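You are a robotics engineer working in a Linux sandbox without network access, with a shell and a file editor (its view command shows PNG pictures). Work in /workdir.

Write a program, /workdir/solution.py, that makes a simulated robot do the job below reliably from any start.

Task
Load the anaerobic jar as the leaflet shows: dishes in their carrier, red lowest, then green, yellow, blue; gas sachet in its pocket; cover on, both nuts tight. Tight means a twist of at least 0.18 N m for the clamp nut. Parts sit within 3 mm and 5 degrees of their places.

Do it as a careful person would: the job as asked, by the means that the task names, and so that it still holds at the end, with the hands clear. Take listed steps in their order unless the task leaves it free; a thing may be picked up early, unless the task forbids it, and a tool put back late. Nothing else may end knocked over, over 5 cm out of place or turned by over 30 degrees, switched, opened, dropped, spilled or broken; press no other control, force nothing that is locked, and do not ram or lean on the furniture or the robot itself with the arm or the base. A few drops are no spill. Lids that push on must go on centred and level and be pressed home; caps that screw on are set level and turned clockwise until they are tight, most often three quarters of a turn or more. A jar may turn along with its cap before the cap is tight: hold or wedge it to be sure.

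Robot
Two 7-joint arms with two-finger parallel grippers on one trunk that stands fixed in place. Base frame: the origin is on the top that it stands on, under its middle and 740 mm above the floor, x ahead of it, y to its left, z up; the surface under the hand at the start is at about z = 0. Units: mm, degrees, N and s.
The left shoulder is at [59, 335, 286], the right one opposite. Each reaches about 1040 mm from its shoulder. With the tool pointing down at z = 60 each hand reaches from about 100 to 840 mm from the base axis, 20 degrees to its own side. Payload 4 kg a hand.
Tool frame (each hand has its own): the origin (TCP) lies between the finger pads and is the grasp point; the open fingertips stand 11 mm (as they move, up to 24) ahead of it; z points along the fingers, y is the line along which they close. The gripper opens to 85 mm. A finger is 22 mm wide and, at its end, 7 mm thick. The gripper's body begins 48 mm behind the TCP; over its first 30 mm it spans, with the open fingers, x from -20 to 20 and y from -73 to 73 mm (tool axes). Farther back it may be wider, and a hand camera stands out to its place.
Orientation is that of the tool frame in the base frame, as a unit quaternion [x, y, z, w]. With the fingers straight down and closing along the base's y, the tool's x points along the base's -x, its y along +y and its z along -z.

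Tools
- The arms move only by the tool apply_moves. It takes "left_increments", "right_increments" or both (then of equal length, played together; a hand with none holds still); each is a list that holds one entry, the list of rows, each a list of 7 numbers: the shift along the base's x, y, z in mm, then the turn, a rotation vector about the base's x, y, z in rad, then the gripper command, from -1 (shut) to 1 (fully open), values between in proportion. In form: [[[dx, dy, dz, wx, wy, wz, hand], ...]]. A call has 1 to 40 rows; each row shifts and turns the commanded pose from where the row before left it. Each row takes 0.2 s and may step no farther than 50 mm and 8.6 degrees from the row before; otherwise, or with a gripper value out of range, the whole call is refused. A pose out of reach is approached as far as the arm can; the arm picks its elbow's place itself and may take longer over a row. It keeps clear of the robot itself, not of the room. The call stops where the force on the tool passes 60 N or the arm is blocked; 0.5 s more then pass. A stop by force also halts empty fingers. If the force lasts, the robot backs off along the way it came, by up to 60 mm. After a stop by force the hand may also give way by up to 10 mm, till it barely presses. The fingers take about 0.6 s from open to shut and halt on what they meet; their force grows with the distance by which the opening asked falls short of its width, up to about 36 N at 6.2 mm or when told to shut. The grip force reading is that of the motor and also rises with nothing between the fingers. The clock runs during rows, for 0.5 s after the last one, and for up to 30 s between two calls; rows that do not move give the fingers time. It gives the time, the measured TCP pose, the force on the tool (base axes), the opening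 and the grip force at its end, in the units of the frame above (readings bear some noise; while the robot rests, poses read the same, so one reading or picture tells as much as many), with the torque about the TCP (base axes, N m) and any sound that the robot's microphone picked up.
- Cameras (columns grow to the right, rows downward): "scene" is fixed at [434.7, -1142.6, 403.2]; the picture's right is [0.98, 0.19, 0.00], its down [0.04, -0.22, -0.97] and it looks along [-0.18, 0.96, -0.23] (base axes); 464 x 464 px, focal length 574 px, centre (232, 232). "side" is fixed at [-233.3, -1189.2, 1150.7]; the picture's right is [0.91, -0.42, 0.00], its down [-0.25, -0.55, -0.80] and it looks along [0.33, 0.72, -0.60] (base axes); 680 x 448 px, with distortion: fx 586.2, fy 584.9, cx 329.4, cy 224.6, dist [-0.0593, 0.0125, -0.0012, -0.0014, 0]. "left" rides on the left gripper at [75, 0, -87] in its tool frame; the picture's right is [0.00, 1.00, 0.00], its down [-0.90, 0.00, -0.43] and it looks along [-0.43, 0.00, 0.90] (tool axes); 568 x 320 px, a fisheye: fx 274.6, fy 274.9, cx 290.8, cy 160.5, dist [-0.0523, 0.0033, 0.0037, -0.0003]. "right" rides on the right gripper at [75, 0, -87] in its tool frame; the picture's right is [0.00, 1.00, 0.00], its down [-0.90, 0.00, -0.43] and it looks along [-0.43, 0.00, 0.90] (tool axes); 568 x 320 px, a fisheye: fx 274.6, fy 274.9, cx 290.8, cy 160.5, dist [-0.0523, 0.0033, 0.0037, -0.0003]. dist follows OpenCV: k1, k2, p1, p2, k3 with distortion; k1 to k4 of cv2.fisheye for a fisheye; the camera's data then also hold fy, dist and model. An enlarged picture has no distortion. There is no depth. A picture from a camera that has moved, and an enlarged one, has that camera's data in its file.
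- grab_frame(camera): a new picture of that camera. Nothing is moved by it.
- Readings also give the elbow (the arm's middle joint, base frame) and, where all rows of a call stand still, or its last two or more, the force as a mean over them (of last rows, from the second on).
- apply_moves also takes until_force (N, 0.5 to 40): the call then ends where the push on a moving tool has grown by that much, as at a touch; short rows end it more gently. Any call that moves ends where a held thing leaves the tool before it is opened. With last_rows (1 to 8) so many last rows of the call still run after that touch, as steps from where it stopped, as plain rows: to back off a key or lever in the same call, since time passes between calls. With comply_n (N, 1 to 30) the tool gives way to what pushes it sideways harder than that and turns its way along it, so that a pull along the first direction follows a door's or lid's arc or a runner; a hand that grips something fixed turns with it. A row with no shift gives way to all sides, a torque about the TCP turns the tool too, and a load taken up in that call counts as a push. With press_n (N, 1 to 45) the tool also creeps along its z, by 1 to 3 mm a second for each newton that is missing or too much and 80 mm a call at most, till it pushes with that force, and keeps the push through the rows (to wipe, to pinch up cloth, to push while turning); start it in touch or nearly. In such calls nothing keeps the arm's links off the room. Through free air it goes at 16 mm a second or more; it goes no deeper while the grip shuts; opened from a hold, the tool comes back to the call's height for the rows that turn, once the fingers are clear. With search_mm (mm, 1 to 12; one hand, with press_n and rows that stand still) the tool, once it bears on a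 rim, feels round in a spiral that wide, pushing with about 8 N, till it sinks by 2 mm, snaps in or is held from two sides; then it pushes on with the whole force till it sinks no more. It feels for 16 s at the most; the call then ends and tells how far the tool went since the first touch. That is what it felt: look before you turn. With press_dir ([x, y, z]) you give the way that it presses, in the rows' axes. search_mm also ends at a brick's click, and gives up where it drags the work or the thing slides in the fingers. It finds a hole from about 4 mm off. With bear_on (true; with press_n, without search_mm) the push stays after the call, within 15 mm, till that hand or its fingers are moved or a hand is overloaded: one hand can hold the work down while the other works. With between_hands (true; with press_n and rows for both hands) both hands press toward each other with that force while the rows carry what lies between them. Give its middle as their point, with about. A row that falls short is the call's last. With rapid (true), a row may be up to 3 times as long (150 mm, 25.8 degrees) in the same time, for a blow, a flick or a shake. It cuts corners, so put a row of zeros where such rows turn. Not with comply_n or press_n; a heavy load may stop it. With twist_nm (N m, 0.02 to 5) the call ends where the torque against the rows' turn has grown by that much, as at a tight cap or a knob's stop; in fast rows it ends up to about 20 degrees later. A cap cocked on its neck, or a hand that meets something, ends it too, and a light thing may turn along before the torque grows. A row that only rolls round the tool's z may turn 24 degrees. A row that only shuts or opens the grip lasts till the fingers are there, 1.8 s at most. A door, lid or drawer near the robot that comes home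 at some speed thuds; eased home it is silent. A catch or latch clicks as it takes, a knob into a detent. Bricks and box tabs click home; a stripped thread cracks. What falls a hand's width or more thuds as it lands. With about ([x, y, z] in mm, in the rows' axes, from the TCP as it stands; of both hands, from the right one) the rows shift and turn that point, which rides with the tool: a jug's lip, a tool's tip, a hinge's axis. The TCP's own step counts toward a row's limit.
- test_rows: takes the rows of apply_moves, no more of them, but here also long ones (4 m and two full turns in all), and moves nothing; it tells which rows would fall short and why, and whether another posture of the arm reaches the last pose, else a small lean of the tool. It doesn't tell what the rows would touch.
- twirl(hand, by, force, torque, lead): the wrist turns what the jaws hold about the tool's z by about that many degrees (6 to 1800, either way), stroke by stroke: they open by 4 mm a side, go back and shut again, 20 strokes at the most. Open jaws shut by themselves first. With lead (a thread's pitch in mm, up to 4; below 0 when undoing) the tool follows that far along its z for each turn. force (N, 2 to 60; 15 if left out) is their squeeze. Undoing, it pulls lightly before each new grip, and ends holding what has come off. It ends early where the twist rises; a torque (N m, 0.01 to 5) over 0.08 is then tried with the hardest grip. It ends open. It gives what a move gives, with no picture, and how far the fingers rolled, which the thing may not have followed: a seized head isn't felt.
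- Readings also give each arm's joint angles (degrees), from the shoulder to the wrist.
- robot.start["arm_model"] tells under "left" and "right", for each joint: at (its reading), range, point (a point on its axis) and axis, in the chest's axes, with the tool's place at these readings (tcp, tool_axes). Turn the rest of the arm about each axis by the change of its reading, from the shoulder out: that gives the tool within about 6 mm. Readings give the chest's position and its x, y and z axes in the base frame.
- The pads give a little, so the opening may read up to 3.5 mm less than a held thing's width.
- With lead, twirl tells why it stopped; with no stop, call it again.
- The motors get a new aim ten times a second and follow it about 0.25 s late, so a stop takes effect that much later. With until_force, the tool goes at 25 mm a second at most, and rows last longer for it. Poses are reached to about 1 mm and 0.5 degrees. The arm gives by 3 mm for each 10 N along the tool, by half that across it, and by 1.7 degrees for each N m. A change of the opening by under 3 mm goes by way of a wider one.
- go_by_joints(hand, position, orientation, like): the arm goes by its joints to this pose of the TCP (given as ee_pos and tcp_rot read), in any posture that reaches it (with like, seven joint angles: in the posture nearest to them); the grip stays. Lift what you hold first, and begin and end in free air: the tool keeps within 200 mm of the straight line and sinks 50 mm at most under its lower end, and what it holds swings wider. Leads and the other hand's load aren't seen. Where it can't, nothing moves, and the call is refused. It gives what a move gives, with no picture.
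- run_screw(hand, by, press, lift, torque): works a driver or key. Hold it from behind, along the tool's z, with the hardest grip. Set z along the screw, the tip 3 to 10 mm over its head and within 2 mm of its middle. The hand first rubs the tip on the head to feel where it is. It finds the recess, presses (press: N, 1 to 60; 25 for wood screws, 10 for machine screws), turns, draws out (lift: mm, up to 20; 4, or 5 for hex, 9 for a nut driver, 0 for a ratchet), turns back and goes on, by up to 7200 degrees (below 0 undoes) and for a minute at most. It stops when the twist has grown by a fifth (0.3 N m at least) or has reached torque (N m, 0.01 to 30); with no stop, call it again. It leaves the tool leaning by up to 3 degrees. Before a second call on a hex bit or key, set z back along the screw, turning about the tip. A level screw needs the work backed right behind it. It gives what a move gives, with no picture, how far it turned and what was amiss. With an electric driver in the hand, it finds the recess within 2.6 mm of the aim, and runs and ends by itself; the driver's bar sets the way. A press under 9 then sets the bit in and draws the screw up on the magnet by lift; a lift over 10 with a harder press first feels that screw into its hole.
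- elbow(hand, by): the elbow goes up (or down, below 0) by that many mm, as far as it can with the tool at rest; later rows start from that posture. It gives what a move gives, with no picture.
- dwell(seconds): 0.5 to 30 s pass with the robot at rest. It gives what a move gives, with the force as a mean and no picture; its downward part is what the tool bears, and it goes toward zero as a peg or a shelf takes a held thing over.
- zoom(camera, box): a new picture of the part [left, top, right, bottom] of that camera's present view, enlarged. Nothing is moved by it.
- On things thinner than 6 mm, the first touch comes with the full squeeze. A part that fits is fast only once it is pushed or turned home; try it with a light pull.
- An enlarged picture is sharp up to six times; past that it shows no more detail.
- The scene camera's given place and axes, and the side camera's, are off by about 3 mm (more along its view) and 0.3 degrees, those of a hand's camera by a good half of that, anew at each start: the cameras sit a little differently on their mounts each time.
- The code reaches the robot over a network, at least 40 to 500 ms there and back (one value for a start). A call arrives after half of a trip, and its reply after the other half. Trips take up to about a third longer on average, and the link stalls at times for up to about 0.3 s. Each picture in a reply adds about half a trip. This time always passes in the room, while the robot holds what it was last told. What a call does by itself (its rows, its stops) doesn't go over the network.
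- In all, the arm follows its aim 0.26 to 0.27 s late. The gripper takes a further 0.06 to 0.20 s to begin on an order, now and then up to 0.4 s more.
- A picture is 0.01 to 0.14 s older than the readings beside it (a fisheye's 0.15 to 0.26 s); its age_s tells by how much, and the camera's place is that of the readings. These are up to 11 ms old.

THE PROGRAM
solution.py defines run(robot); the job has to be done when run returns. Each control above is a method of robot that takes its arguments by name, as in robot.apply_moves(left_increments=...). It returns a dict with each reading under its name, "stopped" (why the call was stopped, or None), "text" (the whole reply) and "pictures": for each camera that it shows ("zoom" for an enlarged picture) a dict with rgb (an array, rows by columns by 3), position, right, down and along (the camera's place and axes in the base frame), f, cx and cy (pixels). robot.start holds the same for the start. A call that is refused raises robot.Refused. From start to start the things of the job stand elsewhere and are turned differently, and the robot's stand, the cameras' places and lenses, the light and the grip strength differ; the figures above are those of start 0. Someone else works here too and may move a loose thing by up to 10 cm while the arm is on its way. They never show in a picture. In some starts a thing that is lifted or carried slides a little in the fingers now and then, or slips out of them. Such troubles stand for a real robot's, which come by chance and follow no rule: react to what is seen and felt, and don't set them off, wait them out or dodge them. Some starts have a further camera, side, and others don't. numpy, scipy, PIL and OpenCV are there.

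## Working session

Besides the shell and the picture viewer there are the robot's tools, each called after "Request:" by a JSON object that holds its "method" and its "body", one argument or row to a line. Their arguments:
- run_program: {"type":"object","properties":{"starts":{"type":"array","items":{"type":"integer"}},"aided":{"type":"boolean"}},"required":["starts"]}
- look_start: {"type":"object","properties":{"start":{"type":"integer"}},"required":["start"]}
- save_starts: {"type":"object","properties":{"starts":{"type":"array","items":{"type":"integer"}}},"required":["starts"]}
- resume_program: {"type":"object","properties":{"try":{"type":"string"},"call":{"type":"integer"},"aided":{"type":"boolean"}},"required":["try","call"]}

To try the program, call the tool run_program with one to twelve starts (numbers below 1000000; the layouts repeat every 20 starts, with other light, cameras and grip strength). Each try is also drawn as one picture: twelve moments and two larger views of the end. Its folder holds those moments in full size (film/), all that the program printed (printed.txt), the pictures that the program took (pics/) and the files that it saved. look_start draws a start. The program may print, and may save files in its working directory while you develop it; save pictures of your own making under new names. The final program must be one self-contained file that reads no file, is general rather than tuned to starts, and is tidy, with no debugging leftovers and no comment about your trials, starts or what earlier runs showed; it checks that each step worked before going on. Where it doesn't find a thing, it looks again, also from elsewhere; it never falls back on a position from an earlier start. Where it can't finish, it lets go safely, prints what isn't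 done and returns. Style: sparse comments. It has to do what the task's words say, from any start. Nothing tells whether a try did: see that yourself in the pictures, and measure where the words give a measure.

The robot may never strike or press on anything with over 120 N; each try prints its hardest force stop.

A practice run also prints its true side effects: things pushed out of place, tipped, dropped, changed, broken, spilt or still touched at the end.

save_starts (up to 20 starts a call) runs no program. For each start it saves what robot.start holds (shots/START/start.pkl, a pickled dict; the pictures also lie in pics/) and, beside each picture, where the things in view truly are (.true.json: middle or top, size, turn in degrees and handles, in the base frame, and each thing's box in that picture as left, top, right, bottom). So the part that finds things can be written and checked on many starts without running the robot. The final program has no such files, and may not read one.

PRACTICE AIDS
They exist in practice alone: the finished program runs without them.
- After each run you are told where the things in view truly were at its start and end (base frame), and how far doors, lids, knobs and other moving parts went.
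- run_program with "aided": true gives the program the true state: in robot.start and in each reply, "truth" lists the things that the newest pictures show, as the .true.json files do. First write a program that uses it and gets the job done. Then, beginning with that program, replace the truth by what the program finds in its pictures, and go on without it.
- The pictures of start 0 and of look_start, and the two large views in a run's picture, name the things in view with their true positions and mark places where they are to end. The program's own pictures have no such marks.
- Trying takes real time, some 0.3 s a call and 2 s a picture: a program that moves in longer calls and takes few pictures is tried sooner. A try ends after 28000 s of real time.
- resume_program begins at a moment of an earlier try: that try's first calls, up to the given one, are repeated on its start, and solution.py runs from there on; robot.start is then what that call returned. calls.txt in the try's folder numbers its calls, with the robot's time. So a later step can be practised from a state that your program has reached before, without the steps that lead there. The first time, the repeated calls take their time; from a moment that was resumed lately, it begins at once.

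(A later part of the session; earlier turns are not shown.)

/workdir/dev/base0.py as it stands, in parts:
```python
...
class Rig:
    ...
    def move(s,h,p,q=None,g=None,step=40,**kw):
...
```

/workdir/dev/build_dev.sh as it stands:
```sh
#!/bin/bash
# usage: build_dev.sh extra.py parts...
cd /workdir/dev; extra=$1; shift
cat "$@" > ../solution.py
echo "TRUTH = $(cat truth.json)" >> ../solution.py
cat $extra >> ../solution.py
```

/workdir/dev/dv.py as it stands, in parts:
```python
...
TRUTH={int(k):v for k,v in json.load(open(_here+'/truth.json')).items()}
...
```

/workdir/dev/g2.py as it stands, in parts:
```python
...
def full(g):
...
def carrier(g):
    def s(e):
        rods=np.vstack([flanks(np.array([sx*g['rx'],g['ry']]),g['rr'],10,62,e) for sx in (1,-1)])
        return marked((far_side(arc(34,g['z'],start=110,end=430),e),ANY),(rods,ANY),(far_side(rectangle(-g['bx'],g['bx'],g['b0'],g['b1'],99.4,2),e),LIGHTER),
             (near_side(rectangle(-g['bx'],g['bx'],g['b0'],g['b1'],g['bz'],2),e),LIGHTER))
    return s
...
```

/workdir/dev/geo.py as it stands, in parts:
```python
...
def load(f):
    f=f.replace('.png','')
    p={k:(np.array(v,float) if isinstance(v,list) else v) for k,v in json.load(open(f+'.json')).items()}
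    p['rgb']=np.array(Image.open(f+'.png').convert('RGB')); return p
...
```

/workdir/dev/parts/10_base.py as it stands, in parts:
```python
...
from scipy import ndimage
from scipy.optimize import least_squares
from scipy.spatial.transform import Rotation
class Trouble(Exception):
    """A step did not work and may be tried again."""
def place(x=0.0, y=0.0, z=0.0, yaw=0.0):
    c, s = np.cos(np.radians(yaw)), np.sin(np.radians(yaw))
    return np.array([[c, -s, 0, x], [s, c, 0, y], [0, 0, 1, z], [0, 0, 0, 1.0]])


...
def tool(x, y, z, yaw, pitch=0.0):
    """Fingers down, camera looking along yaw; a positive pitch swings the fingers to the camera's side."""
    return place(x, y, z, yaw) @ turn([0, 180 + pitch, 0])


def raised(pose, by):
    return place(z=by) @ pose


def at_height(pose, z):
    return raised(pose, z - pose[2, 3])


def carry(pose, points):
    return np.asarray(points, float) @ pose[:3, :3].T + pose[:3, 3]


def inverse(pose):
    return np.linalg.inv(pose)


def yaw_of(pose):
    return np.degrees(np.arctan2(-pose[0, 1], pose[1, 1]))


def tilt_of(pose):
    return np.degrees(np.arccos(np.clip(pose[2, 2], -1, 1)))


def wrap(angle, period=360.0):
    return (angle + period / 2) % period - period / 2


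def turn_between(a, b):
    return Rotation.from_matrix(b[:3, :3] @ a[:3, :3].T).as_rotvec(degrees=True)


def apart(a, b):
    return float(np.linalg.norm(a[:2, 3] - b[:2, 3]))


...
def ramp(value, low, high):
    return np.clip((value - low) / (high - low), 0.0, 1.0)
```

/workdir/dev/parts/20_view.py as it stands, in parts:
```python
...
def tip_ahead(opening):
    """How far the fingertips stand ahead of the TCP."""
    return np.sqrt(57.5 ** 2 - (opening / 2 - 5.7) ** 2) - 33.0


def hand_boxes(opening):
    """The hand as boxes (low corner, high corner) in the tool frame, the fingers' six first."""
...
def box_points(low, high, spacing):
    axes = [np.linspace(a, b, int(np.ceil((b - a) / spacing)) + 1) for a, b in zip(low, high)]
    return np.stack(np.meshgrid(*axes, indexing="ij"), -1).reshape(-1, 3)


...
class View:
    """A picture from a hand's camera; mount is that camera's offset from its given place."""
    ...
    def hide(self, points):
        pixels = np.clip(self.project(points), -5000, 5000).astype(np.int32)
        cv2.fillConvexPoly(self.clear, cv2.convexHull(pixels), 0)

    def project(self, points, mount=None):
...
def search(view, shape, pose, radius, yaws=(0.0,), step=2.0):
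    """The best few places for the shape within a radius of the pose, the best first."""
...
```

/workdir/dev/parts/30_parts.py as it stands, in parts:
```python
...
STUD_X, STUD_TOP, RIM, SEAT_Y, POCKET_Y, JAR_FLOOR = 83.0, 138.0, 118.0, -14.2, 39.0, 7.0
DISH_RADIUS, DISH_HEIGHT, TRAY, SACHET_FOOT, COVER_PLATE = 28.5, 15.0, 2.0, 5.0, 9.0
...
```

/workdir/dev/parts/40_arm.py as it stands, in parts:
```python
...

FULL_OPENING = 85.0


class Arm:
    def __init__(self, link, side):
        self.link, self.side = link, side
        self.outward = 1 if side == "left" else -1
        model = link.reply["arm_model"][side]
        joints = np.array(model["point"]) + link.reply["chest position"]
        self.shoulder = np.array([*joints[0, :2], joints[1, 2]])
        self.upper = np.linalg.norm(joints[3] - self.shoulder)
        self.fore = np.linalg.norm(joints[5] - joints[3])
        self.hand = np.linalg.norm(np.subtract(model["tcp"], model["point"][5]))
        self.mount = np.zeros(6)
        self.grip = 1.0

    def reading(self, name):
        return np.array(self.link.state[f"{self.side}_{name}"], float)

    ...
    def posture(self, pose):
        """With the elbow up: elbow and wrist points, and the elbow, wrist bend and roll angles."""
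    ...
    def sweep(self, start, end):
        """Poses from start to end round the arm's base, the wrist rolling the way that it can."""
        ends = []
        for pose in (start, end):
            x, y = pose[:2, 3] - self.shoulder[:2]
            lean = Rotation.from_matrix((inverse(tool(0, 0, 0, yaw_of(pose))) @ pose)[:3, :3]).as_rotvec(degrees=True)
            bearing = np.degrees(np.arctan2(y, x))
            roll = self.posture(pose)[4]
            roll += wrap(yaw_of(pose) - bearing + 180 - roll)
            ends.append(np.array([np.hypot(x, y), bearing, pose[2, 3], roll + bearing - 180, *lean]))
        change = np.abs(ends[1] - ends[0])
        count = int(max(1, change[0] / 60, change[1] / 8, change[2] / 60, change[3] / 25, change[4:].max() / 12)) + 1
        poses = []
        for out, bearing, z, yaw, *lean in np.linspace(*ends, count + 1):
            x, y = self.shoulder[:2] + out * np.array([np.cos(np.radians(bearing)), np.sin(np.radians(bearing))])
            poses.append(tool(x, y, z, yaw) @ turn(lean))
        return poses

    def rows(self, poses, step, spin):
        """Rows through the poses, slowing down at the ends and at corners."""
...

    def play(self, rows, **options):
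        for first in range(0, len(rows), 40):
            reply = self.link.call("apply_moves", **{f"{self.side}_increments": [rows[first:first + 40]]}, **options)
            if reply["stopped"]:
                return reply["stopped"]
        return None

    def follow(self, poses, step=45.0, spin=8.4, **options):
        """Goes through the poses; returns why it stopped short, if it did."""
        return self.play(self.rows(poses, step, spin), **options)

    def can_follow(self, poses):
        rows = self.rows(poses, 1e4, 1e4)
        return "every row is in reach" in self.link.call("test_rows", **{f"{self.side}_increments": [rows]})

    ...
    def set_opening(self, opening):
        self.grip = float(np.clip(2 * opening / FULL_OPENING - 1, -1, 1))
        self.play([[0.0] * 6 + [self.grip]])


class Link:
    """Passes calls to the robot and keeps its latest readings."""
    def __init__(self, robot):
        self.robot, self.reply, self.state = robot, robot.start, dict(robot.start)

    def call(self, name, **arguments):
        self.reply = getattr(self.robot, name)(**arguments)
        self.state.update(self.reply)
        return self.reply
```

View /workdir/pics/m.png

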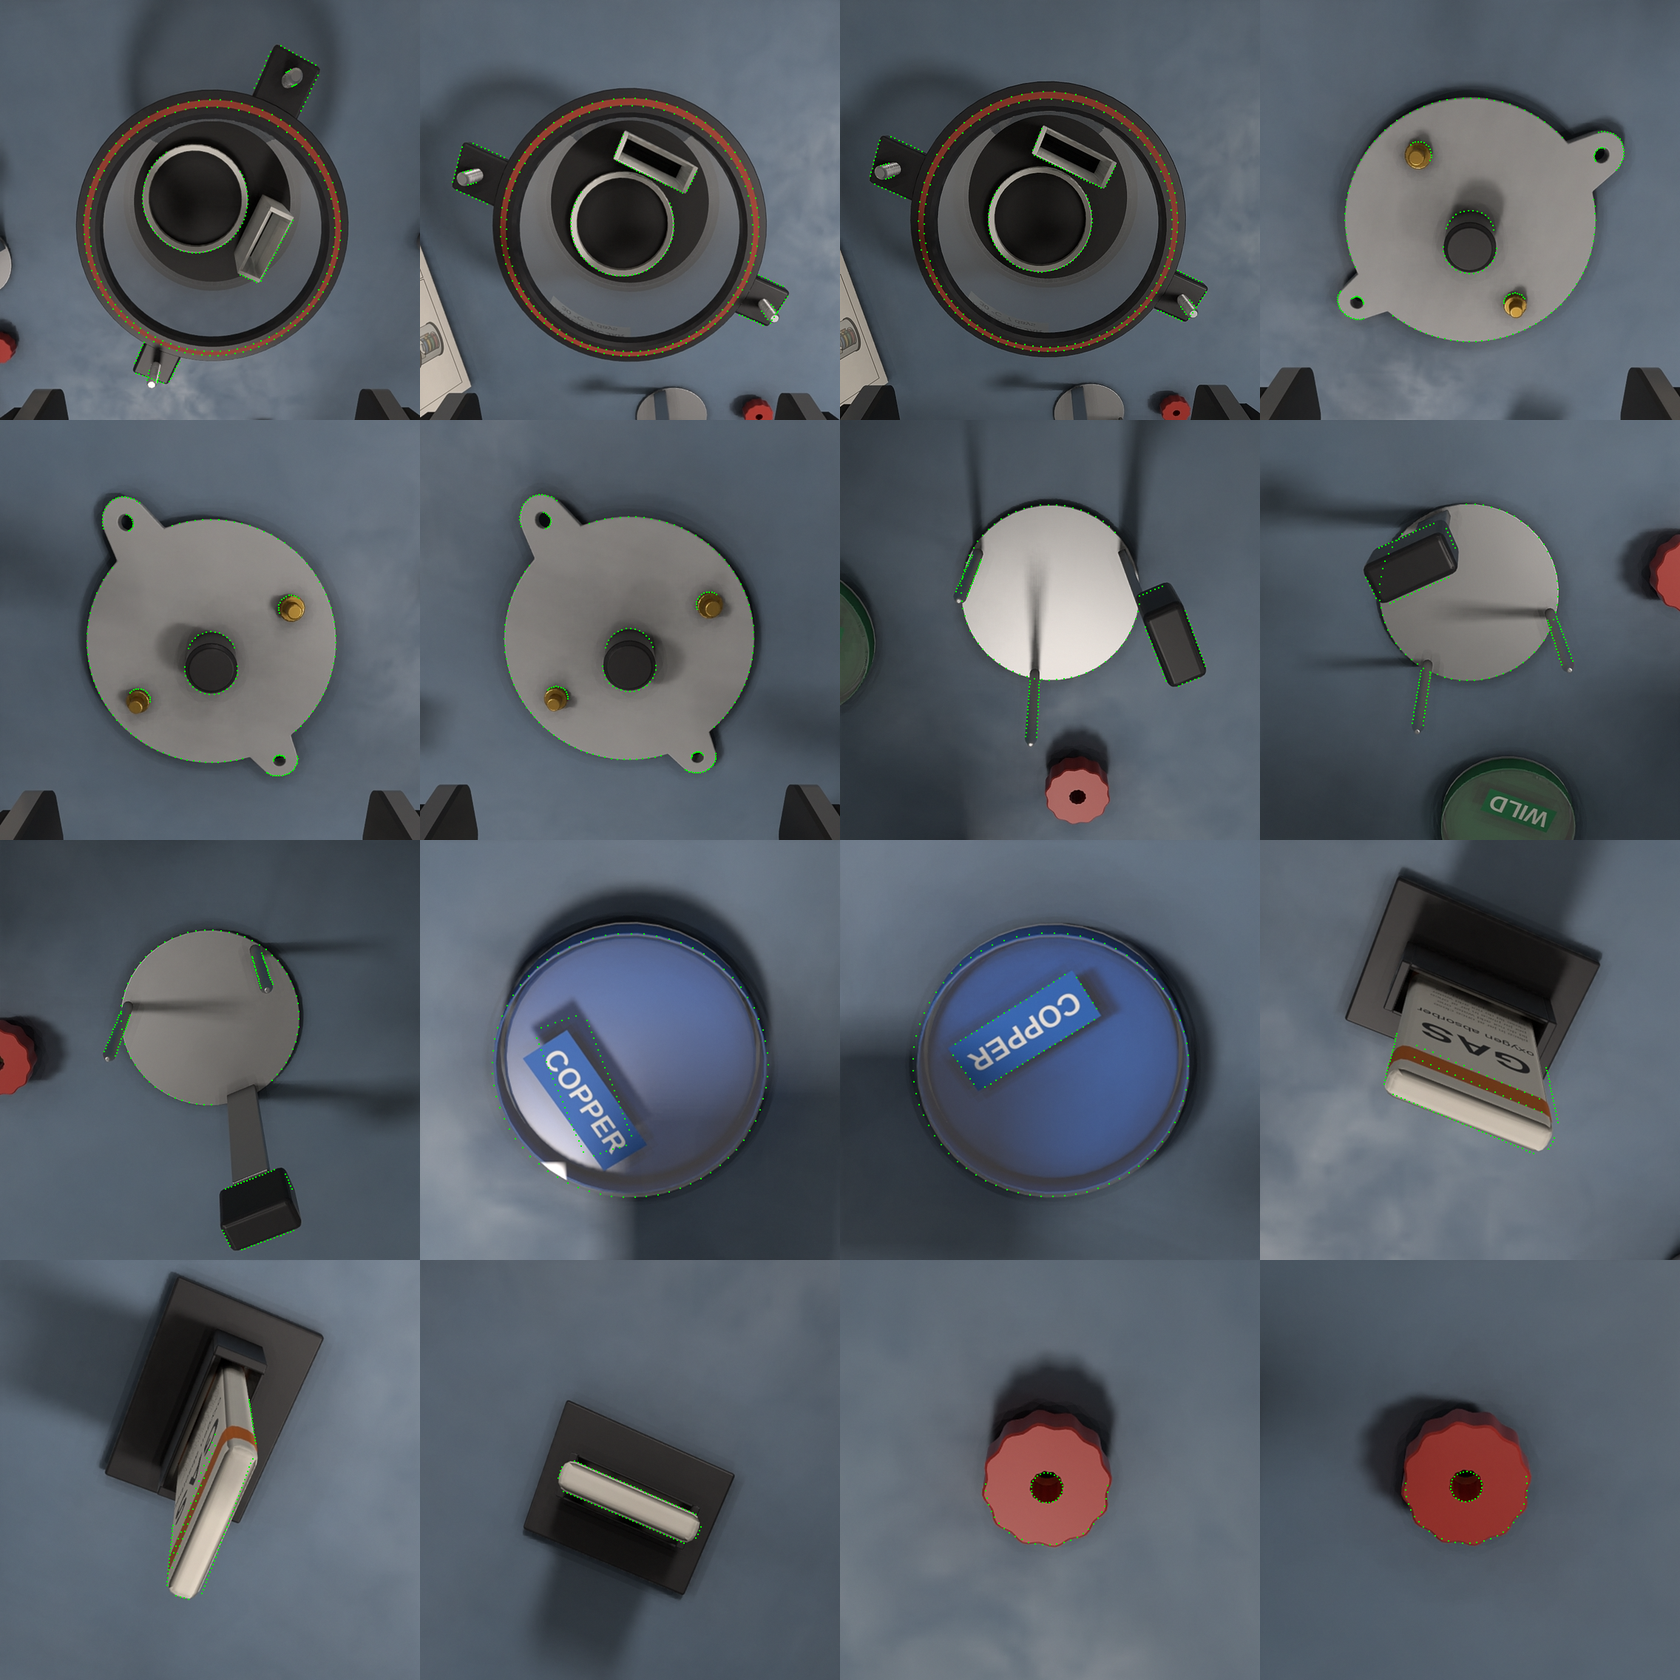

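```bash
cd /workdir/dev; cat >> parts/30_parts.py <<'EOF'


def drum(radius, top, centre=(0, 0), inner=0.0):
    """Points on the side and the top of an upright cylinder or tube."""
    side = [arc(radius, z, centre, spacing=7)[:, :3] for z in np.arange(top, 0, -12)]
    return np.vstack(side + [arc(r, top, centre, spacing=7)[:, :3] for r in np.arange(inner, radius, 10)])


def block(half_x, y0, y1, z0, z1):
    return box_points((-half_x, y0, z0), (half_x, y1, z1), 8)


class Grip:
    """The tool's pose on a part, from the point where the fingertips come to lie."""

    def __init__(self, tips, yaw, pitch, width, cost=0.0):
        x, y, z = tips
        lift = 11 * abs(np.sin(np.radians(pitch))) if z < 10 else 0.0
        self.pose = tool(x, y, z + lift, yaw, pitch) @ place(z=-tip_ahead(width))
        self.width, self.pitch, self.cost = width, pitch, cost + abs(pitch) / 150


class Kind:
    """edges: what pictures show of it; solid: points on its surface; period: the turn after which it looks the same."""

    def __init__(self, edges, solid, period, grips=()):
        self.edges, self.solid, self.period, self.grips = edges, np.vstack(solid), period, grips
        self.radius, self.height = np.linalg.norm(self.solid[:, :2], axis=1).max(), self.solid[:, 2].max()


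PITCHES = (0, 14, -14, 28, -28)
STUDS = [(STUD_X, 0), (-STUD_X, 0)]
JAR = Kind(jar_edges, [drum(72, RIM, inner=58), *[drum(13, 116, at) for at in STUDS], *[drum(3, STUD_TOP, at) for at in STUDS]], 360)
CARRIER = Kind(carrier_edges, [drum(34, TRAY), drum(1.8, 65, (26, -17.8)), drum(1.8, 65, (-26, -17.8)),
                               block(6, 29.5, 32.5, 0, 80), block(10.5, 29.7, 40.4, 80, 100)], 360,
               [Grip((0, 35, 82), yaw, pitch, 11) for yaw in (0, 180) for pitch in PITCHES]
               + [Grip((0, 35, 82), yaw, pitch, 21, 0.45) for yaw in (90, -90) for pitch in PITCHES])
DISH = Kind(dish_edges, [drum(DISH_RADIUS, DISH_HEIGHT)], 360,
            [Grip((0, 6, 4), yaw, 0, 57) for yaw in (90, -90)]
            + [Grip((0, 0, 4), yaw, pitch, 57, 0.05) for yaw in range(0, 360, 30) for pitch in PITCHES])
SACHET = Kind(sachet_edges, [block(20, -4, 4, 0, 95)], 180,
              [Grip((0, -6, 83), yaw, pitch, 40) for yaw in (90, -90) for pitch in PITCHES])
STAND = Kind(None, [block(35, -25, 25, 0, 4), block(26, -10, 10, 4, 30)], 180)
COVER = Kind(cover_edges, [drum(72, COVER_PLATE), drum(14, 36), drum(7, 21, (0, 52)), drum(7, 21, (0, -52)),
                           *[drum(12, COVER_PLATE, at) for at in STUDS]], 180,
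             [Grip((0, 0, 14), side + off, pitch, 28, abs(off) / 300) for side in (90, -90) for off in (0, 25, -25)
              for pitch in PITCHES[:3]])
NUT = Kind(nut_edges, [drum(13, 17)], 30, [Grip((0, 0, 7), yaw, pitch, 25) for yaw in range(15, 360, 30) for pitch in PITCHES])


class Part:
    """A thing of the job; it rides with its holder, which is another part, an arm or None for the bench."""

    def __init__(self, name, kind):
        self.name, self.kind, self.holder, self.offset = name, kind, None, None

    @property
    def pose(self):
        return self.offset if self.holder is None else self.holder.pose @ self.offset

    def seen_at(self, pose):
        self.offset = pose if self.holder is None else inverse(self.holder.pose) @ pose

    def pass_to(self, holder):
        pose, self.holder = self.pose, holder
        self.seen_at(pose)

    def rides_on(self, other):
        return self is other or self.holder is other or (isinstance(self.holder, Part) and self.holder.rides_on(other))

    def twins(self, pose):
        return [pose @ place(yaw=yaw) for yaw in range(0, 360, self.kind.period)]


EOF
python3 - <<'EOF'
import re
s=open('/workdir/dev/parts/40_arm.py').read()
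s=s.replace("""        self.mount = np.zeros(6)
        self.grip = 1.0
""","""        self.mount = np.zeros(6)
        self.grip = 1.0
        self.first_view = View(link.reply["pictures"][side], self.mount, self.pose, self.opening)
        self.rest = tool(290, self.shoulder[1], 400, 90 * self.outward)
""")
open('/workdir/dev/parts/40_arm.py','w').write(s)
EOF
python3 -c "
import pickle
d=pickle.load(open('/workdir/shots/0/start.pkl','rb')); print({k:(v if k not in('pictures','arm_model','text') else '...') for k,v in d.items()}); print({k:list(v) for k,v in d['pictures'].items()})"; tail -5 ../runs/008_start0/calls.txt; cat ../runs/008_start0/pics/016_zoom.json
```

```text
{'stopped': None, 'text': '...', 'time': 0.0, 'left_ee_pos': [377.6, 504.2, 316.9], 'left_tcp_rot': [0.0, 1.0, 0.0, 0.0], 'left_ft_force': [0.4, 0.5, -0.4], 'left_wrist_torque': [0.03, 0.01, -0.02], 'left_width': 85.4, 'left_grasp_force': 0.1, 'left_joint angles': [-6.9, 7.8, 25.6, 96.9, -3.5, 76.1, -146.9], 'left_elbow': [117.8, 343.9, 700.9], 'right_ee_pos': [375.9, 15.7, 334.9], 'right_tcp_rot': [0.0, 1.0, 0.001, 0.0], 'right_ft_force': [0.3, -0.2, -0.5], 'right_wrist_torque': [0.0, 0.01, 0.01], 'right_width': 85.2, 'right_grasp_force': 0.1, 'right_joint angles': [47.9, 21.6, 0.7, 74.3, -0.3, 84.0, 132.8], 'right_elbow': [170.2, -217.8, 677.8], 'chest position': [-0.0, -0.0, 285.8], 'chest axes': [[1.0, 0.0, 0.0], [0.0, 1.0, 0.0], [0.0, 0.0, 1.0]], 'pictures': '...', 'arm_model': '...'}
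{'scene': ['position', 'right', 'down', 'along', 'f', 'cx', 'cy', 'age_s', 'rgb'], 'right': ['position', 'right', 'down', 'along', 'f', 'cx', 'cy', 'fy', 'dist', 'model', 'age_s', 'rgb'], 'left': ['position', 'right', 'down', 'along', 'f', 'cx', 'cy', 'fy', 'dist', 'model', 'age_s', 'rgb'], 'side': ['position', 'right', 'down', 'along', 'f', 'cx', 'cy', 'fy', 'dist', 'model', 'age_s', 'rgb']}
75 135.4 s apply_moves
76 136.6 s dwell
77 136.8 s zoom
78 139.3 s apply_moves
79 142.4 s apply_moves
{"position": [426.7, 59.2, 335.4], "right": [0.0006, -1.0, 0.0002], "down": [-0.9024, -0.0004, 0.4307], "along": [-0.4307, -0.0005, -0.9024], "f": 567.1, "cx": 287.7, "cy": 440.2, "age_s": 0.211}
```

```bash
cd /workdir/dev; cat > parts/50_plan.py <<'EOF'
# ---------------------------------------------------------------- planning

CRUISE = 150.0
COLOURS = ("red", "green", "yellow", "blue")


class Scene:
    """What stands where, and which poses of the hands keep clear of it."""

    def __init__(self, arms):
        self.arms = arms
        self.jar, self.carrier = Part("jar", JAR), Part("carrier", CARRIER)
        self.sachet, self.stand, self.cover = Part("sachet", SACHET), Part("sachet stand", STAND), Part("cover", COVER)
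        self.dishes = [Part(f"{colour} dish", DISH) for colour in COLOURS]
        self.nuts = [Part("first nut", NUT), Part("second nut", NUT)]
        self.parts = [self.jar, self.carrier, *self.dishes, self.sachet, self.stand, self.cover, *self.nuts]
        self.surroundings = np.zeros((0, 3))

    def held_by(self, arm):
        return next((part for part in self.parts if part.holder is arm), None)

    def obstacles(self, arm=None, without=None, close=None):
        """Points, each with the margin to keep from it; the hand may come right up to the part called close."""
        groups = [(self.surroundings, 12.0)]
        for part in self.parts:
            if part.offset is not None and not any(part.rides_on(other) for other in (without, *self.arms) if other):
                groups.append((carry(part.pose, part.kind.solid), 1.0 if close and part.rides_on(close) else 6.0))
        for other in self.arms:
            if arm and other is not arm:
                groups.append((carry(other.rest, np.vstack([box_points(*box, 30) for box in hand_boxes(60)])), 35.0))
        return np.vstack([np.column_stack([points, np.full(len(points), margin)]) for points, margin in groups])


def clearance(pose, opening, obstacles, load=None):
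    """The least room round the hand and its load, beyond the margins."""
    local = (obstacles[:, :3] - pose[:3, 3]) @ pose[:3, :3]
    near = np.hypot(local[:, 0], local[:, 1]) < 165
    boxes = hand_boxes(opening)
    if load:
        points = carry(load.offset, load.kind.solid)
        boxes.append((points.min(0), points.max(0)))
    low, high = np.array(boxes).transpose(1, 0, 2)[:, :, None]
    outside = np.maximum(np.maximum(low - local[near], local[near] - high), 0)
    return float(np.min(np.linalg.norm(outside, axis=2) - obstacles[near, 3], initial=25.0))


def rate(arm, pose, opening, obstacles, load=None):
    """How good a working pose is, up to 1; at 0 or below it cannot be used."""
    reach = min(arm.reach(pose), arm.reach(at_height(pose, max(pose[2, 3], CRUISE + 30))))
    if reach <= 0:
        return -1.0
    room = clearance(pose, opening, obstacles, load)
    return 0.2 + 0.65 * reach + 0.15 * ramp(room, 0, 15) if room > 0 else -1.0


class Move:
    def __init__(self, score, arm=None, grip=None, source=None, goal=None):
        self.score, self.arm, self.grip, self.source, self.goal = score, arm, grip, source, goal


class Planner:
    """Chooses the arm and the grip for a move, and a stop on the bench where no single grip does it."""

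    def __init__(self, scene, part, receiver=None, barred=()):
        self.scene, self.part, self.barred = scene, part, barred
        self.loose = {arm: scene.obstacles(arm, part, part.holder) for arm in scene.arms}
        self.tight = {arm: scene.obstacles(arm, part, receiver) for arm in scene.arms}
        self.known = {}

    def rated(self, arm, pose, opening, obstacles):
        if any(arm is other and apart(pose, bad) < 15 and np.linalg.norm(turn_between(pose, bad)) < 10
               for other, bad in self.barred):
            return -1.0
        key = (arm.side, opening, obstacles is self.loose, *np.round(pose[:3].ravel(), 2))
        if key not in self.known:
            self.known[key] = rate(arm, pose, opening, obstacles[arm])
        return self.known[key]

    def takes(self, source, grips):
        for arm, grip, twin in itertools.product(self.scene.arms, grips, self.part.twins(source)):
            score = self.rated(arm, twin @ grip.pose, grip.width + 18, self.loose)
            if score > 0:
                yield Move(score, arm, grip, twin)

    def ends(self, goal, grips):
        """The arms and grips that can set the part down at the goal."""
        options = [Move(self.rated(arm, goal @ grip.pose, grip.width + 6, self.tight), arm, grip, goal=goal)
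                   for arm in self.scene.arms for grip in grips]
        return [option for option in options if option.score > 0]

    def direct(self, source, ends):
        moves = [Move(-1.0)]
        for end, twin in itertools.product(ends, self.part.twins(source)):
            score = self.rated(end.arm, twin @ end.grip.pose, end.grip.width + 18, self.loose)
            if score > 0:
                worth = min(score, end.score) + 0.1 * (score + end.score - 2) - end.grip.cost
                moves.append(Move(worth, end.arm, end.grip, twin, end.goal))
        return max(moves, key=lambda move: move.score)

    def free_spots(self, near):
        obstacles = self.scene.obstacles(without=self.part)
        spots = box_points((160, -300, 0), (560, 400, 0), 20)[:, :2]
        room = cKDTree(obstacles[:, :2]).query(spots)[0] - self.part.kind.radius
        worth = np.minimum(room, 70) - np.linalg.norm(spots - near[:2, 3], axis=1) / 15
        chosen = []
        for k in np.argsort(-worth):
            if room[k] > 25 and all(np.linalg.norm(spots[k] - other) > 55 for other in chosen):
                chosen.append(spots[k])
        return chosen[:16]

    def by_way_of(self, onward, takes=None):
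        """The best move to a free spot, given how well things go on from there."""
        source = self.part.pose
        takes = takes or sorted(self.takes(source, self.part.kind.grips), key=lambda move: move.grip.cost - move.score)
        takes = [move for arm in self.scene.arms for move in [take for take in takes if take.arm is arm][:4]]
        best = Move(-1.0)
        for (x, y), yaw in itertools.product(self.free_spots(source), range(0, self.part.kind.period, 30)):
            spot = place(x, y, 0, yaw)
            ahead = onward(spot)
            for take in takes if ahead > best.score else ():
                there = self.rated(take.arm, spot @ take.grip.pose, take.grip.width + 10, self.loose)
                first = min(take.score, there) - take.grip.cost
                score = min(first, ahead) + 0.1 * (first + ahead - 2) - apart(spot, source) / 4000
                if min(there, ahead) > 0 and score > best.score:
                    best = Move(score, take.arm, take.grip, take.source, spot)
        return best


EOF
sed -i 's/^from scipy.optimize import least_squares$/from scipy.spatial import cKDTree/' parts/10_base.py
cat > p1.py <<'EOF'
from dv import *
import time
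class FakeRobot:
    def __init__(s,i): s.start=pickle.load(open(f'../shots/{i}/start.pkl','rb'))
def truth_scene(scene,T):
    for p,n in zip([scene.jar,scene.carrier,*scene.dishes,scene.sachet,scene.stand,scene.cover,*scene.nuts],['jar','carrier',*COLOURS,'sachet','sachet','cover','nut1','nut2']):
        p.offset=place(*T[n][:2],5 if p is scene.sachet else 0,T[n][2])
    scene.sachet.pass_to(scene.stand)
    pts=[drum(55,330,(60,335)),drum(55,330,(60,-335)),drum(45,400)]
    if 'leaflet' in T:
        g=box_points((-210,0,0),(210,1,0),8); 
        g=np.array([(x,-96.5+150*t,265*t) for x in np.arange(-210,211,10) for t in np.linspace(0,1,30)])
        pts.append(carry(place(*T['leaflet'][:2],0,T['leaflet'][2]),g))
    scene.surroundings=np.vstack(pts)
def desc(m): return 'none' if m.arm is None else f"{m.score:.2f}{m.arm.side[0]}{m.grip.pitch or ''}"
if __name__=='__main__':
  for i in range(20):
    t=time.time()
    link=Link(FakeRobot(i)); arms=[Arm(link,s) for s in('left','right')]; sc=Scene(arms); truth_scene(sc,TRUTH[i]); out=[]
    seat=sc.jar.pose@place(0,SEAT_Y,JAR_FLOOR)
    pc=Planner(sc,sc.carrier,sc.jar); ends=pc.ends(seat,CARRIER.grips[:10])
    def loadable(spot):
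        return min(pc.direct(spot,ends).score,max(pc.rated(a,spot@place(z=TRAY)@g.pose,63,pc.loose) for a in arms for g in DISH.grips[:2]))
    s=loadable(sc.carrier.pose); out.append(f'load {s:.2f}')
    if s<0.5:
        m=pc.by_way_of(loadable); out.append('->'+desc(m)); sc.carrier.offset=m.goal
    def do(part,rec,goal,grips):
        P=Planner(sc,part,rec); e=P.ends(rec.pose@goal,grips); m=P.direct(part.pose,e); o=part.name[:6]+' '+desc(m)
        if m.score<0.4 and part is not sc.sachet: o+='->'+desc(P.by_way_of(lambda s:P.direct(s,e).score))
        out.append(o); part.holder,part.offset=rec,goal
    for k,d in enumerate(sc.dishes): do(d,sc.carrier,place(z=TRAY+15*k),DISH.grips[:2])
    do(sc.carrier,sc.jar,place(0,SEAT_Y,JAR_FLOOR),CARRIER.grips[:10])
    do(sc.sachet,sc.jar,place(0,POCKET_Y,JAR_FLOOR),SACHET.grips)
    do(sc.cover,sc.jar,place(z=RIM),COVER.grips)
    for n,x in zip(sc.nuts,(83,-83)): do(n,sc.jar,place(x,0,127),[g for g in NUT.grips if g.pitch==0])
    print(i,' | '.join(out),round(time.time()-t,1))
EOF
python3 p1.py
```

```text
0 load 0.92 | red di none->0.66r-28 | green  0.49l | yellow none->0.70l-28 | blue d 0.88l | carrie 0.92l | sachet 0.83l | cover 1.00l | first  none->0.86l-14 | second 0.91r 2.3
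1 load 0.85 | red di none->0.59r14 | green  0.75l | yellow none->0.83r | blue d 0.89l | carrie 0.92l | sachet 0.79l-14 | cover 1.00l | first  0.91l | second 0.91l 1.6
2 load 0.92 | red di 0.85r | green  none->0.82l | yellow none->0.83r14 | blue d none->0.78l-14 | carrie 0.92r | sachet 0.79r-14 | cover 1.00r | first  0.91l | second 0.91l 2.3
3 load 0.90 | red di 0.85l | green  0.66r | yellow 0.74r | blue d 0.89l | carrie 0.90l | sachet 0.68r-28 | cover 1.00r | first  0.90r | second 0.91r 0.4
4 load 0.92 | red di 0.85r | green  none->0.81l | yellow none->0.61l-14 | blue d 0.89r | carrie 0.92r | sachet 0.83l | cover 1.00l | first  0.91l | second 0.91r 0.9
5 load 0.92 | red di none->0.68l-28 | green  0.85r | yellow 0.89r | blue d 0.65r | carrie 0.92r | sachet 0.79r-14 | cover 1.00r | first  0.91r | second none->0.79l-14 1.5
6 load -1.00 | ->0.87l-14 | red di none->0.63l-28 | green  0.85l | yellow none->0.79r-14 | blue d 0.89l | carrie 0.92l | sachet 0.78l-14 | cover 1.00l | first  0.91l | second 0.91l 3.4
7 load 0.92 | red di none->0.80l-14 | green  0.67r | yellow none->0.86r | blue d 0.84l | carrie 0.92l | sachet 0.83l | cover 1.00l | first  0.91l | second none->0.75r-28 2.4
8 load 0.92 | red di none->0.81l-14 | green  none->0.79r-14 | yellow none->0.65r-28 | blue d 0.89l | carrie 0.92l | sachet 0.79l-14 | cover 1.00l | first  0.91r | second 0.91l 2.4
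9 load 0.92 | red di 0.85l | green  0.85l | yellow none->0.82r14 | blue d 0.89l | carrie 0.92l | sachet 0.84r | cover 1.00l | first  0.91r | second 0.91l 1.4
10 load 0.92 | red di 0.85l | green  0.36r->0.82r | yellow 0.89r | blue d 0.89l | carrie 0.92l | sachet 0.84l | cover 1.00r | first  0.89l | second 0.91r 1.2
11 load 0.92 | red di 0.85r | green  0.85l | yellow none->0.82r14 | blue d 0.89l | carrie 0.92l | sachet 0.79r-14 | cover 1.00r | first  none->0.86l-14 | second none->0.88l-14 2.5
12 load 0.92 | red di 0.85r | green  none->0.70l-28 | yellow 0.89r | blue d 0.88r | carrie 0.92l | sachet 0.79l-14 | cover 1.00r | first  0.91l | second 0.90l 1.2
13 load 0.92 | red di none->0.82r14 | green  none->0.79l-14 | yellow none->0.74r-14 | blue d 0.89l | carrie 0.92l | sachet 0.79r-14 | cover 1.00l | first  none->0.87l-14 | second 0.91l 3.7
14 load -1.00 | ->0.71l-28 | red di 0.85l | green  0.69l | yellow 0.89l | blue d 0.89r | carrie 0.92l | sachet 0.84r | cover 1.00l | first  0.91r | second 0.91r 3.0
15 load 0.92 | red di 0.84l | green  0.49l | yellow 0.72l | blue d none->0.85r | carrie 0.92l | sachet 0.84l | cover 1.00r | first  none->0.86r14 | second 0.91l 1.6
16 load 0.92 | red di 0.85r | green  0.83r | yellow 0.89r | blue d 0.88l | carrie 0.92l | sachet 0.84l | cover 0.92r | first  0.91l | second 0.91l 0.5
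17 load 0.92 | red di none->0.65l-28 | green  0.85l | yellow 0.29l->0.86r | blue d none->0.85l | carrie 0.92l | sachet 0.84r | cover 1.00r | first  0.91l | second none->0.77l28 2.6
18 load 0.92 | red di 0.30r->0.67l-28 | green  0.85l | yellow 0.85l | blue d 0.89l | carrie 0.92l | sachet 0.79r-14 | cover 1.00r | first  0.91l | second 0.91l 0.9
19 load 0.92 | red di 0.85l | green  0.85l | yellow 0.88l | blue d 0.78l | carrie 0.92l | sachet 0.71r-14 | cover 1.00r | first  0.90l | second 0.91l 0.4
```

```bash
cd /workdir/dev; python3 - <<'EOF'
s=open('parts/40_arm.py').read()
old=s[s.index("        change = np.abs(ends[1] - ends[0])"):s.index("        poses = []\n        for out, bearing")]
new="""        change = ends[1] - ends[0]
        length = np.linalg.norm([change[0], np.radians(change[1]) * max(ends[0][0], ends[1][0]), change[2]])
        count = int(max(length / STRIDE, np.linalg.norm(change[3:]) / SPIN) * 1.05) + 1
"""
s=s.replace(old,new)
s=s.replace("FULL_OPENING = 85.0\n","FULL_OPENING, STRIDE, SPIN = 85.0, 45.0, 8.4\n")
s=s.replace("def follow(self, poses, step=45.0, spin=8.4, **options):","def follow(self, poses, step=STRIDE, pause=0, **options):")
s=s.replace("return self.play(self.rows(poses, step, spin), **options)","return self.play(self.rows(poses, step, SPIN) + self.still(pause), **options)")
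s=s.replace("""        rows = self.rows(poses, 1e4, 1e4)
""","""        rows = self.rows(poses[::-(len(poses) // 30 + 2)][::-1], 1e4, 1e4)
""")
s=s.replace("""    def play(self, rows""","""    def still(self, count):
        return [[0.0] * 6 + [self.grip]] * count

    def play(self, rows""")
s=s.replace("self.play([[0.0] * 6 + [self.grip]])","self.play(self.still(1))")
s=s.replace("""        self.state.update(self.reply)
""","""        self.state.update(self.reply)
        self.count = getattr(self, "count", 0) + 1  #dev
        if self.reply.get("stopped"): note("   STOP", name, self.reply["stopped"])  #dev
""")
s=s.replace("""        self.robot, self.reply, self.state = robot, robot.start, dict(robot.start)
""","""        self.robot, self.reply, self.state = robot, robot.start, dict(robot.start)
        note.link = self  #dev
""")
open('parts/40_arm.py','w').write(s)
EOF
cat >> parts/10_base.py <<'EOF'
def note(*words):  #dev
    link = getattr(note, "link", None)  #dev
    text = " ".join(str(np.round(np.r_[w[:3, 3], yaw_of(w), min(tilt_of(w), 180 - tilt_of(w))], 2).tolist()) if getattr(w, "shape", 0) == (4, 4)  #dev
                    else str(np.round(w, 2).tolist()) if isinstance(w, (np.ndarray, float)) else str(w) for w in words)  #dev
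    print(f"[{getattr(link, 'count', 0)} {link.state['time']:.0f}s]" if link else "", text)  #dev
EOF
cat > parts/60_hands.py <<'EOF'
# ---------------------------------------------------------------- moving and looking

class Hands:
    """Takes the arms about the bench and measures parts with their cameras."""

    def __init__(self, robot):
        self.link = Link(robot)
        self.arms = [Arm(self.link, side) for side in ("left", "right")]
        self.scene = Scene(self.arms)
        self.barred = []

    def hang(self, arm, pose):
        """How far the hand or its load comes below the TCP."""
        load = self.scene.held_by(arm)
        points = [[0, 0, tip_ahead(0)], *(carry(load.offset, load.kind.solid) if load else [])]
        return -np.min(np.array(points) @ pose[2, :3])

    def above(self, arm, pose, level=CRUISE):
        return at_height(pose, max(pose[2, 3], level + self.hang(arm, pose)))

    def route(self, arm, goal):
        obstacles, load = self.scene.obstacles(), self.scene.held_by(arm)
        hub = tool(370, 220 * arm.outward, 0, 180)
        for level, stops in itertools.product((CRUISE, CRUISE + 70, CRUISE + 140), ([], [hub])):
            marks = [self.above(arm, pose, level) for pose in (arm.pose, *stops, goal)]
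            way = [pose for start, end in zip(marks, marks[1:]) for pose in arm.sweep(start, end)]
            room = [clearance(pose, arm.opening, obstacles, load) for pose in way]
            if min(room) > min(0, room[0] - 1, room[-1] - 1) and arm.can_follow([*way, goal]):
                return [*way, goal]
        self.barred.append((arm, goal))
        raise Trouble("the hand has no way there")

    def go(self, arm, poses, **options):
        stopped = arm.follow(poses, **options)
        load = self.scene.held_by(arm)
        if load and arm.opening < load.width - 6:
            load.pass_to(None)
            load.offset = place(*load.pose[:2, 3], 0, yaw_of(load.pose))
            raise Trouble(f"the {load.name} slipped out of the fingers")
        if stopped:
            raise Trouble(f"the {arm.side} arm was stopped: {stopped}")

    def travel(self, arm, goal):
        for other in self.arms:
            if other is not arm and apart(other.pose, other.rest) + abs(other.pose[2, 3] - other.rest[2, 3]) > 20:
                self.go(other, self.route(other, other.rest))
        self.go(arm, self.route(arm, goal), pause=2)
        note(arm.side, "at", arm.pose, "err", arm.pose[:3, 3] - goal[:3, 3], "elbow off", arm.reading("elbow") - arm.posture(goal)[0], arm.reading("joint angles"))  #dev
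        if np.linalg.norm(arm.pose[:3, 3] - goal[:3, 3]) > 8 or np.linalg.norm(turn_between(arm.pose, goal)) > 4:
            self.barred.append((arm, goal))
            raise Trouble(f"the {arm.side} arm fell short")

    def viewpoint(self, arm, part, attitude, angle):
        """The pose with this attitude from which the camera has the part at that angle from the tool's axis."""
        middle = carry(part.pose, [0, 0, part.kind.height / 2])
        pose = self.above(arm, at_height(attitude, 0), max(CRUISE, part.pose[2, 3] + part.kind.height + 15))
        if part.kind.radius > 60 and not self.scene.held_by(arm):
            pose = raised(pose, 45)
        eye, ray = carry(pose, CAMERA_AT), pose[:3, :3] @ [-np.sin(np.radians(angle)), 0, np.cos(np.radians(angle))]
        return place(*(middle - eye - ray * (middle[2] - eye[2]) / ray[2])) @ pose

    def viewpoints(self, part, arms, liked=None):
        """Arms and poses for a look at the part, the handiest first."""
        found = []
        for arm in arms:
            load, start = self.scene.held_by(arm), arm.pose if liked is None else liked
            attitude = start if load else tool(0, 0, 0, yaw_of(start))
            angles = (20, 8, 32) if not load else (0,) if load.kind is COVER else (6, 12)
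            obstacles = self.scene.obstacles(arm)
            for yaw, angle in itertools.product(range(-180, 180, 30), angles):
                pose = self.viewpoint(arm, part, place(yaw=yaw) @ attitude, angle)
                score = rate(arm, pose, arm.opening, obstacles, load)
                if score > 0:
                    effort = abs(yaw) / 700 + abs(angle - angles[0]) / 150 + apart(pose, arm.pose) / 3000
                    found.append((score - effort - 0.1 * (apart(arm.pose, arm.rest) < 20), arm, pose))
        return [(arm, pose) for _, arm, pose in sorted(found, key=lambda entry: -entry[0])]

    def close_up(self, arm, part, margin):
        points = carry(part.pose, part.kind.solid)
        pixels = arm.first_view.project(carry(arm.first_view.tool @ inverse(arm.pose), points))
        size = np.array(arm.first_view.rgb.shape[1::-1])
        spare = margin * arm.first_view.focal[0] / np.linalg.norm(points.mean(0) - carry(arm.pose, CAMERA_AT))
        half = np.minimum(max(48, np.ptp(pixels, axis=0).max() / 2 + spare), size / 2)
        centre = np.clip((pixels.min(0) + pixels.max(0)) / 2, half, size - half)
        reply = self.link.call("zoom", camera=arm.side, box=[int(v) for v in (*(centre - half), *(centre + half))])
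        view = View(reply["pictures"]["zoom"], arm.mount, arm.pose, arm.opening)
        view.index = self.link.count  #dev
        load = self.scene.held_by(arm)
        if load and load is not part:
            view.hide(carry(load.pose, load.kind.solid))
        return view

    def match(self, view, part, spread, turned):
        """Looks for the part in the view near where it should be, and notes its place."""
        edges, period = part.kind.edges, part.kind.period
        yaws = np.arange(-min(turned, period / 2), min(turned, period / 2) + 0.1, 5 if part.kind.radius < 60 else 3)
        try:
            fits = [fit([view], edges, start) for start in search(view, edges, part.pose, spread, yaws)]
        except Trouble:
            return False
        pose, share = max(fits, key=lambda entry: entry[1], default=(None, 0))
        note("match", part.name, "pic", view.index, pose, "share", share, [round(f[1], 2) for f in fits], "was", part.pose)  #dev
        keep(view, part, pose, share)  #dev
        if share < 0.55:
            return False
        part.seen_at(pose)
        return True

    def find(self, part, arms=None, liked=None, spread=14, turned=180):
        """Goes to look at the part, from another side too if need be; returns the arm and its view."""
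        tried = []
        for arm, pose in self.viewpoints(part, arms or self.arms, liked):
            if len(tried) < 3 and all(abs(wrap(yaw_of(pose) - yaw)) > 50 for yaw in tried):
                tried.append(yaw_of(pose))
                self.travel(arm, pose)
                view = self.close_up(arm, part, spread)
                if self.match(view, part, spread, turned):
                    return arm, view
        raise Trouble(f"the {part.name} is not where it was")

    def calibrate(self, arm):
        """Finds how the camera sits on the hand from views of the jar at different wrist angles."""
        jar, views = self.scene.jar, []
        options = [pose for _, pose in self.viewpoints(jar, [arm])]
        chosen = options[:1]
        while options and len(chosen) < 3:
            chosen.append(max(options, key=lambda pose: min(100, *(abs(wrap(yaw_of(pose) - yaw_of(other))) for other in chosen))))
        for pose in sorted(chosen, key=lambda pose: abs(arm.posture(pose)[4] - arm.posture(arm.pose)[4])):
            self.travel(arm, pose)
            view = self.close_up(arm, jar, 12)
            if self.match(view, jar, 14, 180 if not views else 9):
                views.append(view)
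        if len(views) < 2:
            raise Trouble("the jar is not where it was")
        pose, share = fit(views, JAR.edges, jar.pose, ranges=(4, 2.5, 1.5, 0.8, 0.6), mounts=True)
        note("calibrated", arm.side, arm.mount, pose, share)  #dev
        jar.seen_at(pose)


EOF
cat > parts/70_job.py <<'EOF'
# ---------------------------------------------------------------- the job

class Job(Hands):
    def pick(self, move, part):
        arm, width = move.arm, move.grip.width
        change = inverse(part.pose) @ move.source @ move.grip.pose
        arm.grip = 2 * (width + 18) / FULL_OPENING - 1
        self.travel(arm, raised(part.pose @ change, 45))
        if not self.match(self.close_up(arm, part, 6), part, 6, 5):
            raise Trouble(f"the {part.name} is not where it was")
        pose = part.pose @ change
        self.go(arm, [raised(pose, 25)], step=12)
        self.go(arm, [raised(pose, 5)], step=5, until_force=4)
        self.go(arm, [pose], step=2, until_force=4)
        note("grip at", arm.pose, "err", arm.pose[:3, 3] - pose[:3, 3], turn_between(arm.pose, pose))  #dev
        arm.set_opening(0)
        note("closed", arm.opening, arm.reading("ft_force"), arm.reading("grasp_force"), arm.pose)  #dev
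        if not width - 5 < arm.opening < width + 2.5:
            raise Trouble(f"the fingers did not close on the {part.name}")
        part.pass_to(arm)
        part.width, expected = arm.opening, inverse(change)
        part.offset[1, 3] = expected[1, 3]
        self.go(arm, [raised(arm.pose, 12)], step=6)

    def check_hold(self, arm, part):
        view = self.close_up(arm, part, 6)
        pose, share = fit([view], part.kind.edges, part.pose, FREE, stiffness=0.3)
        keep(view, part, pose, share)  #dev
        change = inverse(part.pose) @ pose
        note("in hand", part.name, "pic", view.index, "moved", change[:3, 3], turn_between(np.eye(4), change), "share", share)  #dev

    def lower(self, arm, part, goal, mouth):
        """Lets the held part down to its goal; mouth is how far above that it enters its guide."""
        pose = goal @ inverse(part.offset)
        for height, step in ((mouth + 8, 5), (mouth + 2.5, 2), (mouth - 6, 1.5), (3, 4), (-2.5, 1)):
            if height < arm.pose[2, 3] - pose[2, 3]:
                stopped = arm.follow([raised(pose, height)], step=step, until_force=3)
                note("  lower", height, "off", arm.pose[:3, 3] - pose[:3, 3], turn_between(arm.pose, pose), arm.reading("ft_force"), arm.opening)  #dev
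                if stopped:
                    break
        return arm.pose[2, 3] - pose[2, 3]

    def let_go(self, arm, part, holder):
        arm.set_opening(part.width + 9)
        part.pass_to(holder)
        self.go(arm, [raised(arm.pose, 20)], step=8, until_force=6)

    def set_down(self, move, part):
        self.travel(move.arm, raised(move.goal @ inverse(part.offset), 30))
        self.lower(move.arm, part, move.goal, 0)
        self.let_go(move.arm, part, None)
        part.offset = move.goal

    def bring(self, part, receiver, seat, grips):
        """Picks the part up in a grip that suits its seat, after moving it on the bench if none does."""
        self.find(part, turned=10)
        for _ in range(3):
            planner = Planner(self.scene, part, receiver, self.barred)
            ends = planner.ends(receiver.pose @ seat, grips)
            move = planner.direct(part.pose, ends)
            note("plan", part.name, move.score, move.arm and (move.arm.side, move.grip.pitch, move.source @ move.grip.pose, move.goal @ move.grip.pose))  #dev
            if move.score < 0.4 and part.holder is None:
                detour = planner.by_way_of(lambda spot: planner.direct(spot, ends).score)
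                note("detour", detour.score, detour.arm and (detour.arm.side, detour.grip.pitch, detour.source @ detour.grip.pose, detour.goal))  #dev
                if detour.score > max(0, move.score):
                    self.pick(detour, part)
                    self.set_down(detour, part)
                    continue
            if move.arm:
                self.pick(move, part)
                return move.arm
        raise Trouble(f"no grip takes the {part.name} to its place")

    def aim(self, arm, part, receiver, seat):
        self.find(receiver, [arm], receiver.pose @ seat @ inverse(part.offset), 8, 5)
        self.check_hold(arm, part)
        return receiver.pose @ seat

    def load_dish(self, dish):
        carrier = self.scene.carrier
        seat = place(z=TRAY + DISH_HEIGHT * self.scene.dishes.index(dish))
        arm = self.bring(dish, carrier, seat, DISH.grips[:2])
        goal = self.aim(arm, dish, carrier, seat)
        aside = goal @ place(0, -7) @ inverse(dish.offset)
        self.travel(arm, raised(aside, 112 - seat[2, 3]))
        self.go(arm, [raised(aside, 76 - seat[2, 3])], step=5, until_force=3)
        left = self.lower(arm, dish, goal, 65 - seat[2, 3])
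        note("left", left)  #dev
        self.let_go(arm, dish, carrier)
        self.verify(arm, dish, carrier)

    def verify(self, arm, part, receiver):
        _, view = self.find(receiver, [arm], None, 6, 5)
        self.match(view, part, 6, 10)
        note("seated", part.name, part.offset)  #dev

    def insert(self, part, seat, grips, mouth):
        jar = self.scene.jar
        arm = self.bring(part, jar, seat, grips)
        goal = self.aim(arm, part, jar, seat)
        self.travel(arm, raised(goal @ inverse(part.offset), STUD_TOP + 10 - seat[2, 3]))
        left = self.lower(arm, part, goal, mouth)
        note("left", left)  #dev
        return arm

    def work(self):
        scene = self.scene
        for arm in self.arms[::-1]:
            self.go(arm, self.route(arm, arm.rest))
        for arm in self.arms:
            self.calibrate(arm)
        self.find(scene.carrier)
        for dish in scene.dishes:
            self.load_dish(dish)
        for part, seat, grips, mouth in ((scene.carrier, place(0, SEAT_Y, JAR_FLOOR), CARRIER.grips[:10], 7),
                                         (scene.sachet, place(0, POCKET_Y, JAR_FLOOR), SACHET.grips, 53),
                                         (scene.cover, place(z=RIM), COVER.grips, 20)):
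            arm = self.insert(part, seat, grips, mouth)
            self.let_go(arm, part, scene.jar)
            self.verify(arm, part, scene.jar)


EOF
cat > devrun.py <<'EOF'
KEPT=[]
def keep(view,part,pose,share):
    import pickle
    KEPT.append(dict(index=view.index,name=part.name,mount=view.mount.copy(),tool=view.tool,prior=part.pose,pose=pose,share=share,clear=np.packbits(view.clear),held=isinstance(part.holder,Arm),holder=getattr(part.holder,'name',None)))
    pickle.dump(KEPT,open('kept.pkl','wb'))
def truth_scene(scene,T):
    for p,n in zip([scene.jar,scene.carrier,*scene.dishes,scene.sachet,scene.stand,scene.cover,*scene.nuts],['jar','carrier',*COLOURS,'sachet','sachet','cover','nut1','nut2']):
        p.offset=place(*T[n][:2],5 if p is scene.sachet else 0,T[n][2])
    scene.sachet.pass_to(scene.stand)
    pts=[drum(55,330,(60,335)),drum(55,330,(60,-335)),drum(45,400)]
    if 'leaflet' in T:
        g=np.array([(x,-96.5+150*t,265*t) for x in np.arange(-210,211,10) for t in np.linspace(0,1,30)])
        pts.append(carry(place(*T['leaflet'][:2],0,T['leaflet'][2]),g))
    scene.surroundings=np.vstack(pts)
def run(robot):
    import sys,traceback
    sys.stdout=open('log.txt','w',buffering=1); np.set_printoptions(suppress=True,linewidth=200)
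    T=min(TRUTH.values(),key=lambda o:np.linalg.norm(np.subtract(o['L'],robot.start['left_ee_pos'])))
    job=Job(robot); truth_scene(job.scene,T)
    try: job.work()
    except Exception: traceback.print_exc(file=sys.stdout)
EOF
sed -i 's/^    def __init__(self, name, kind):\n        self.name/XX/' parts/30_parts.py; ./build_dev.sh devrun.py parts/*.py; python3 -c "import ast;ast.parse(open('../solution.py').read())"
```

```text
(no output)
```

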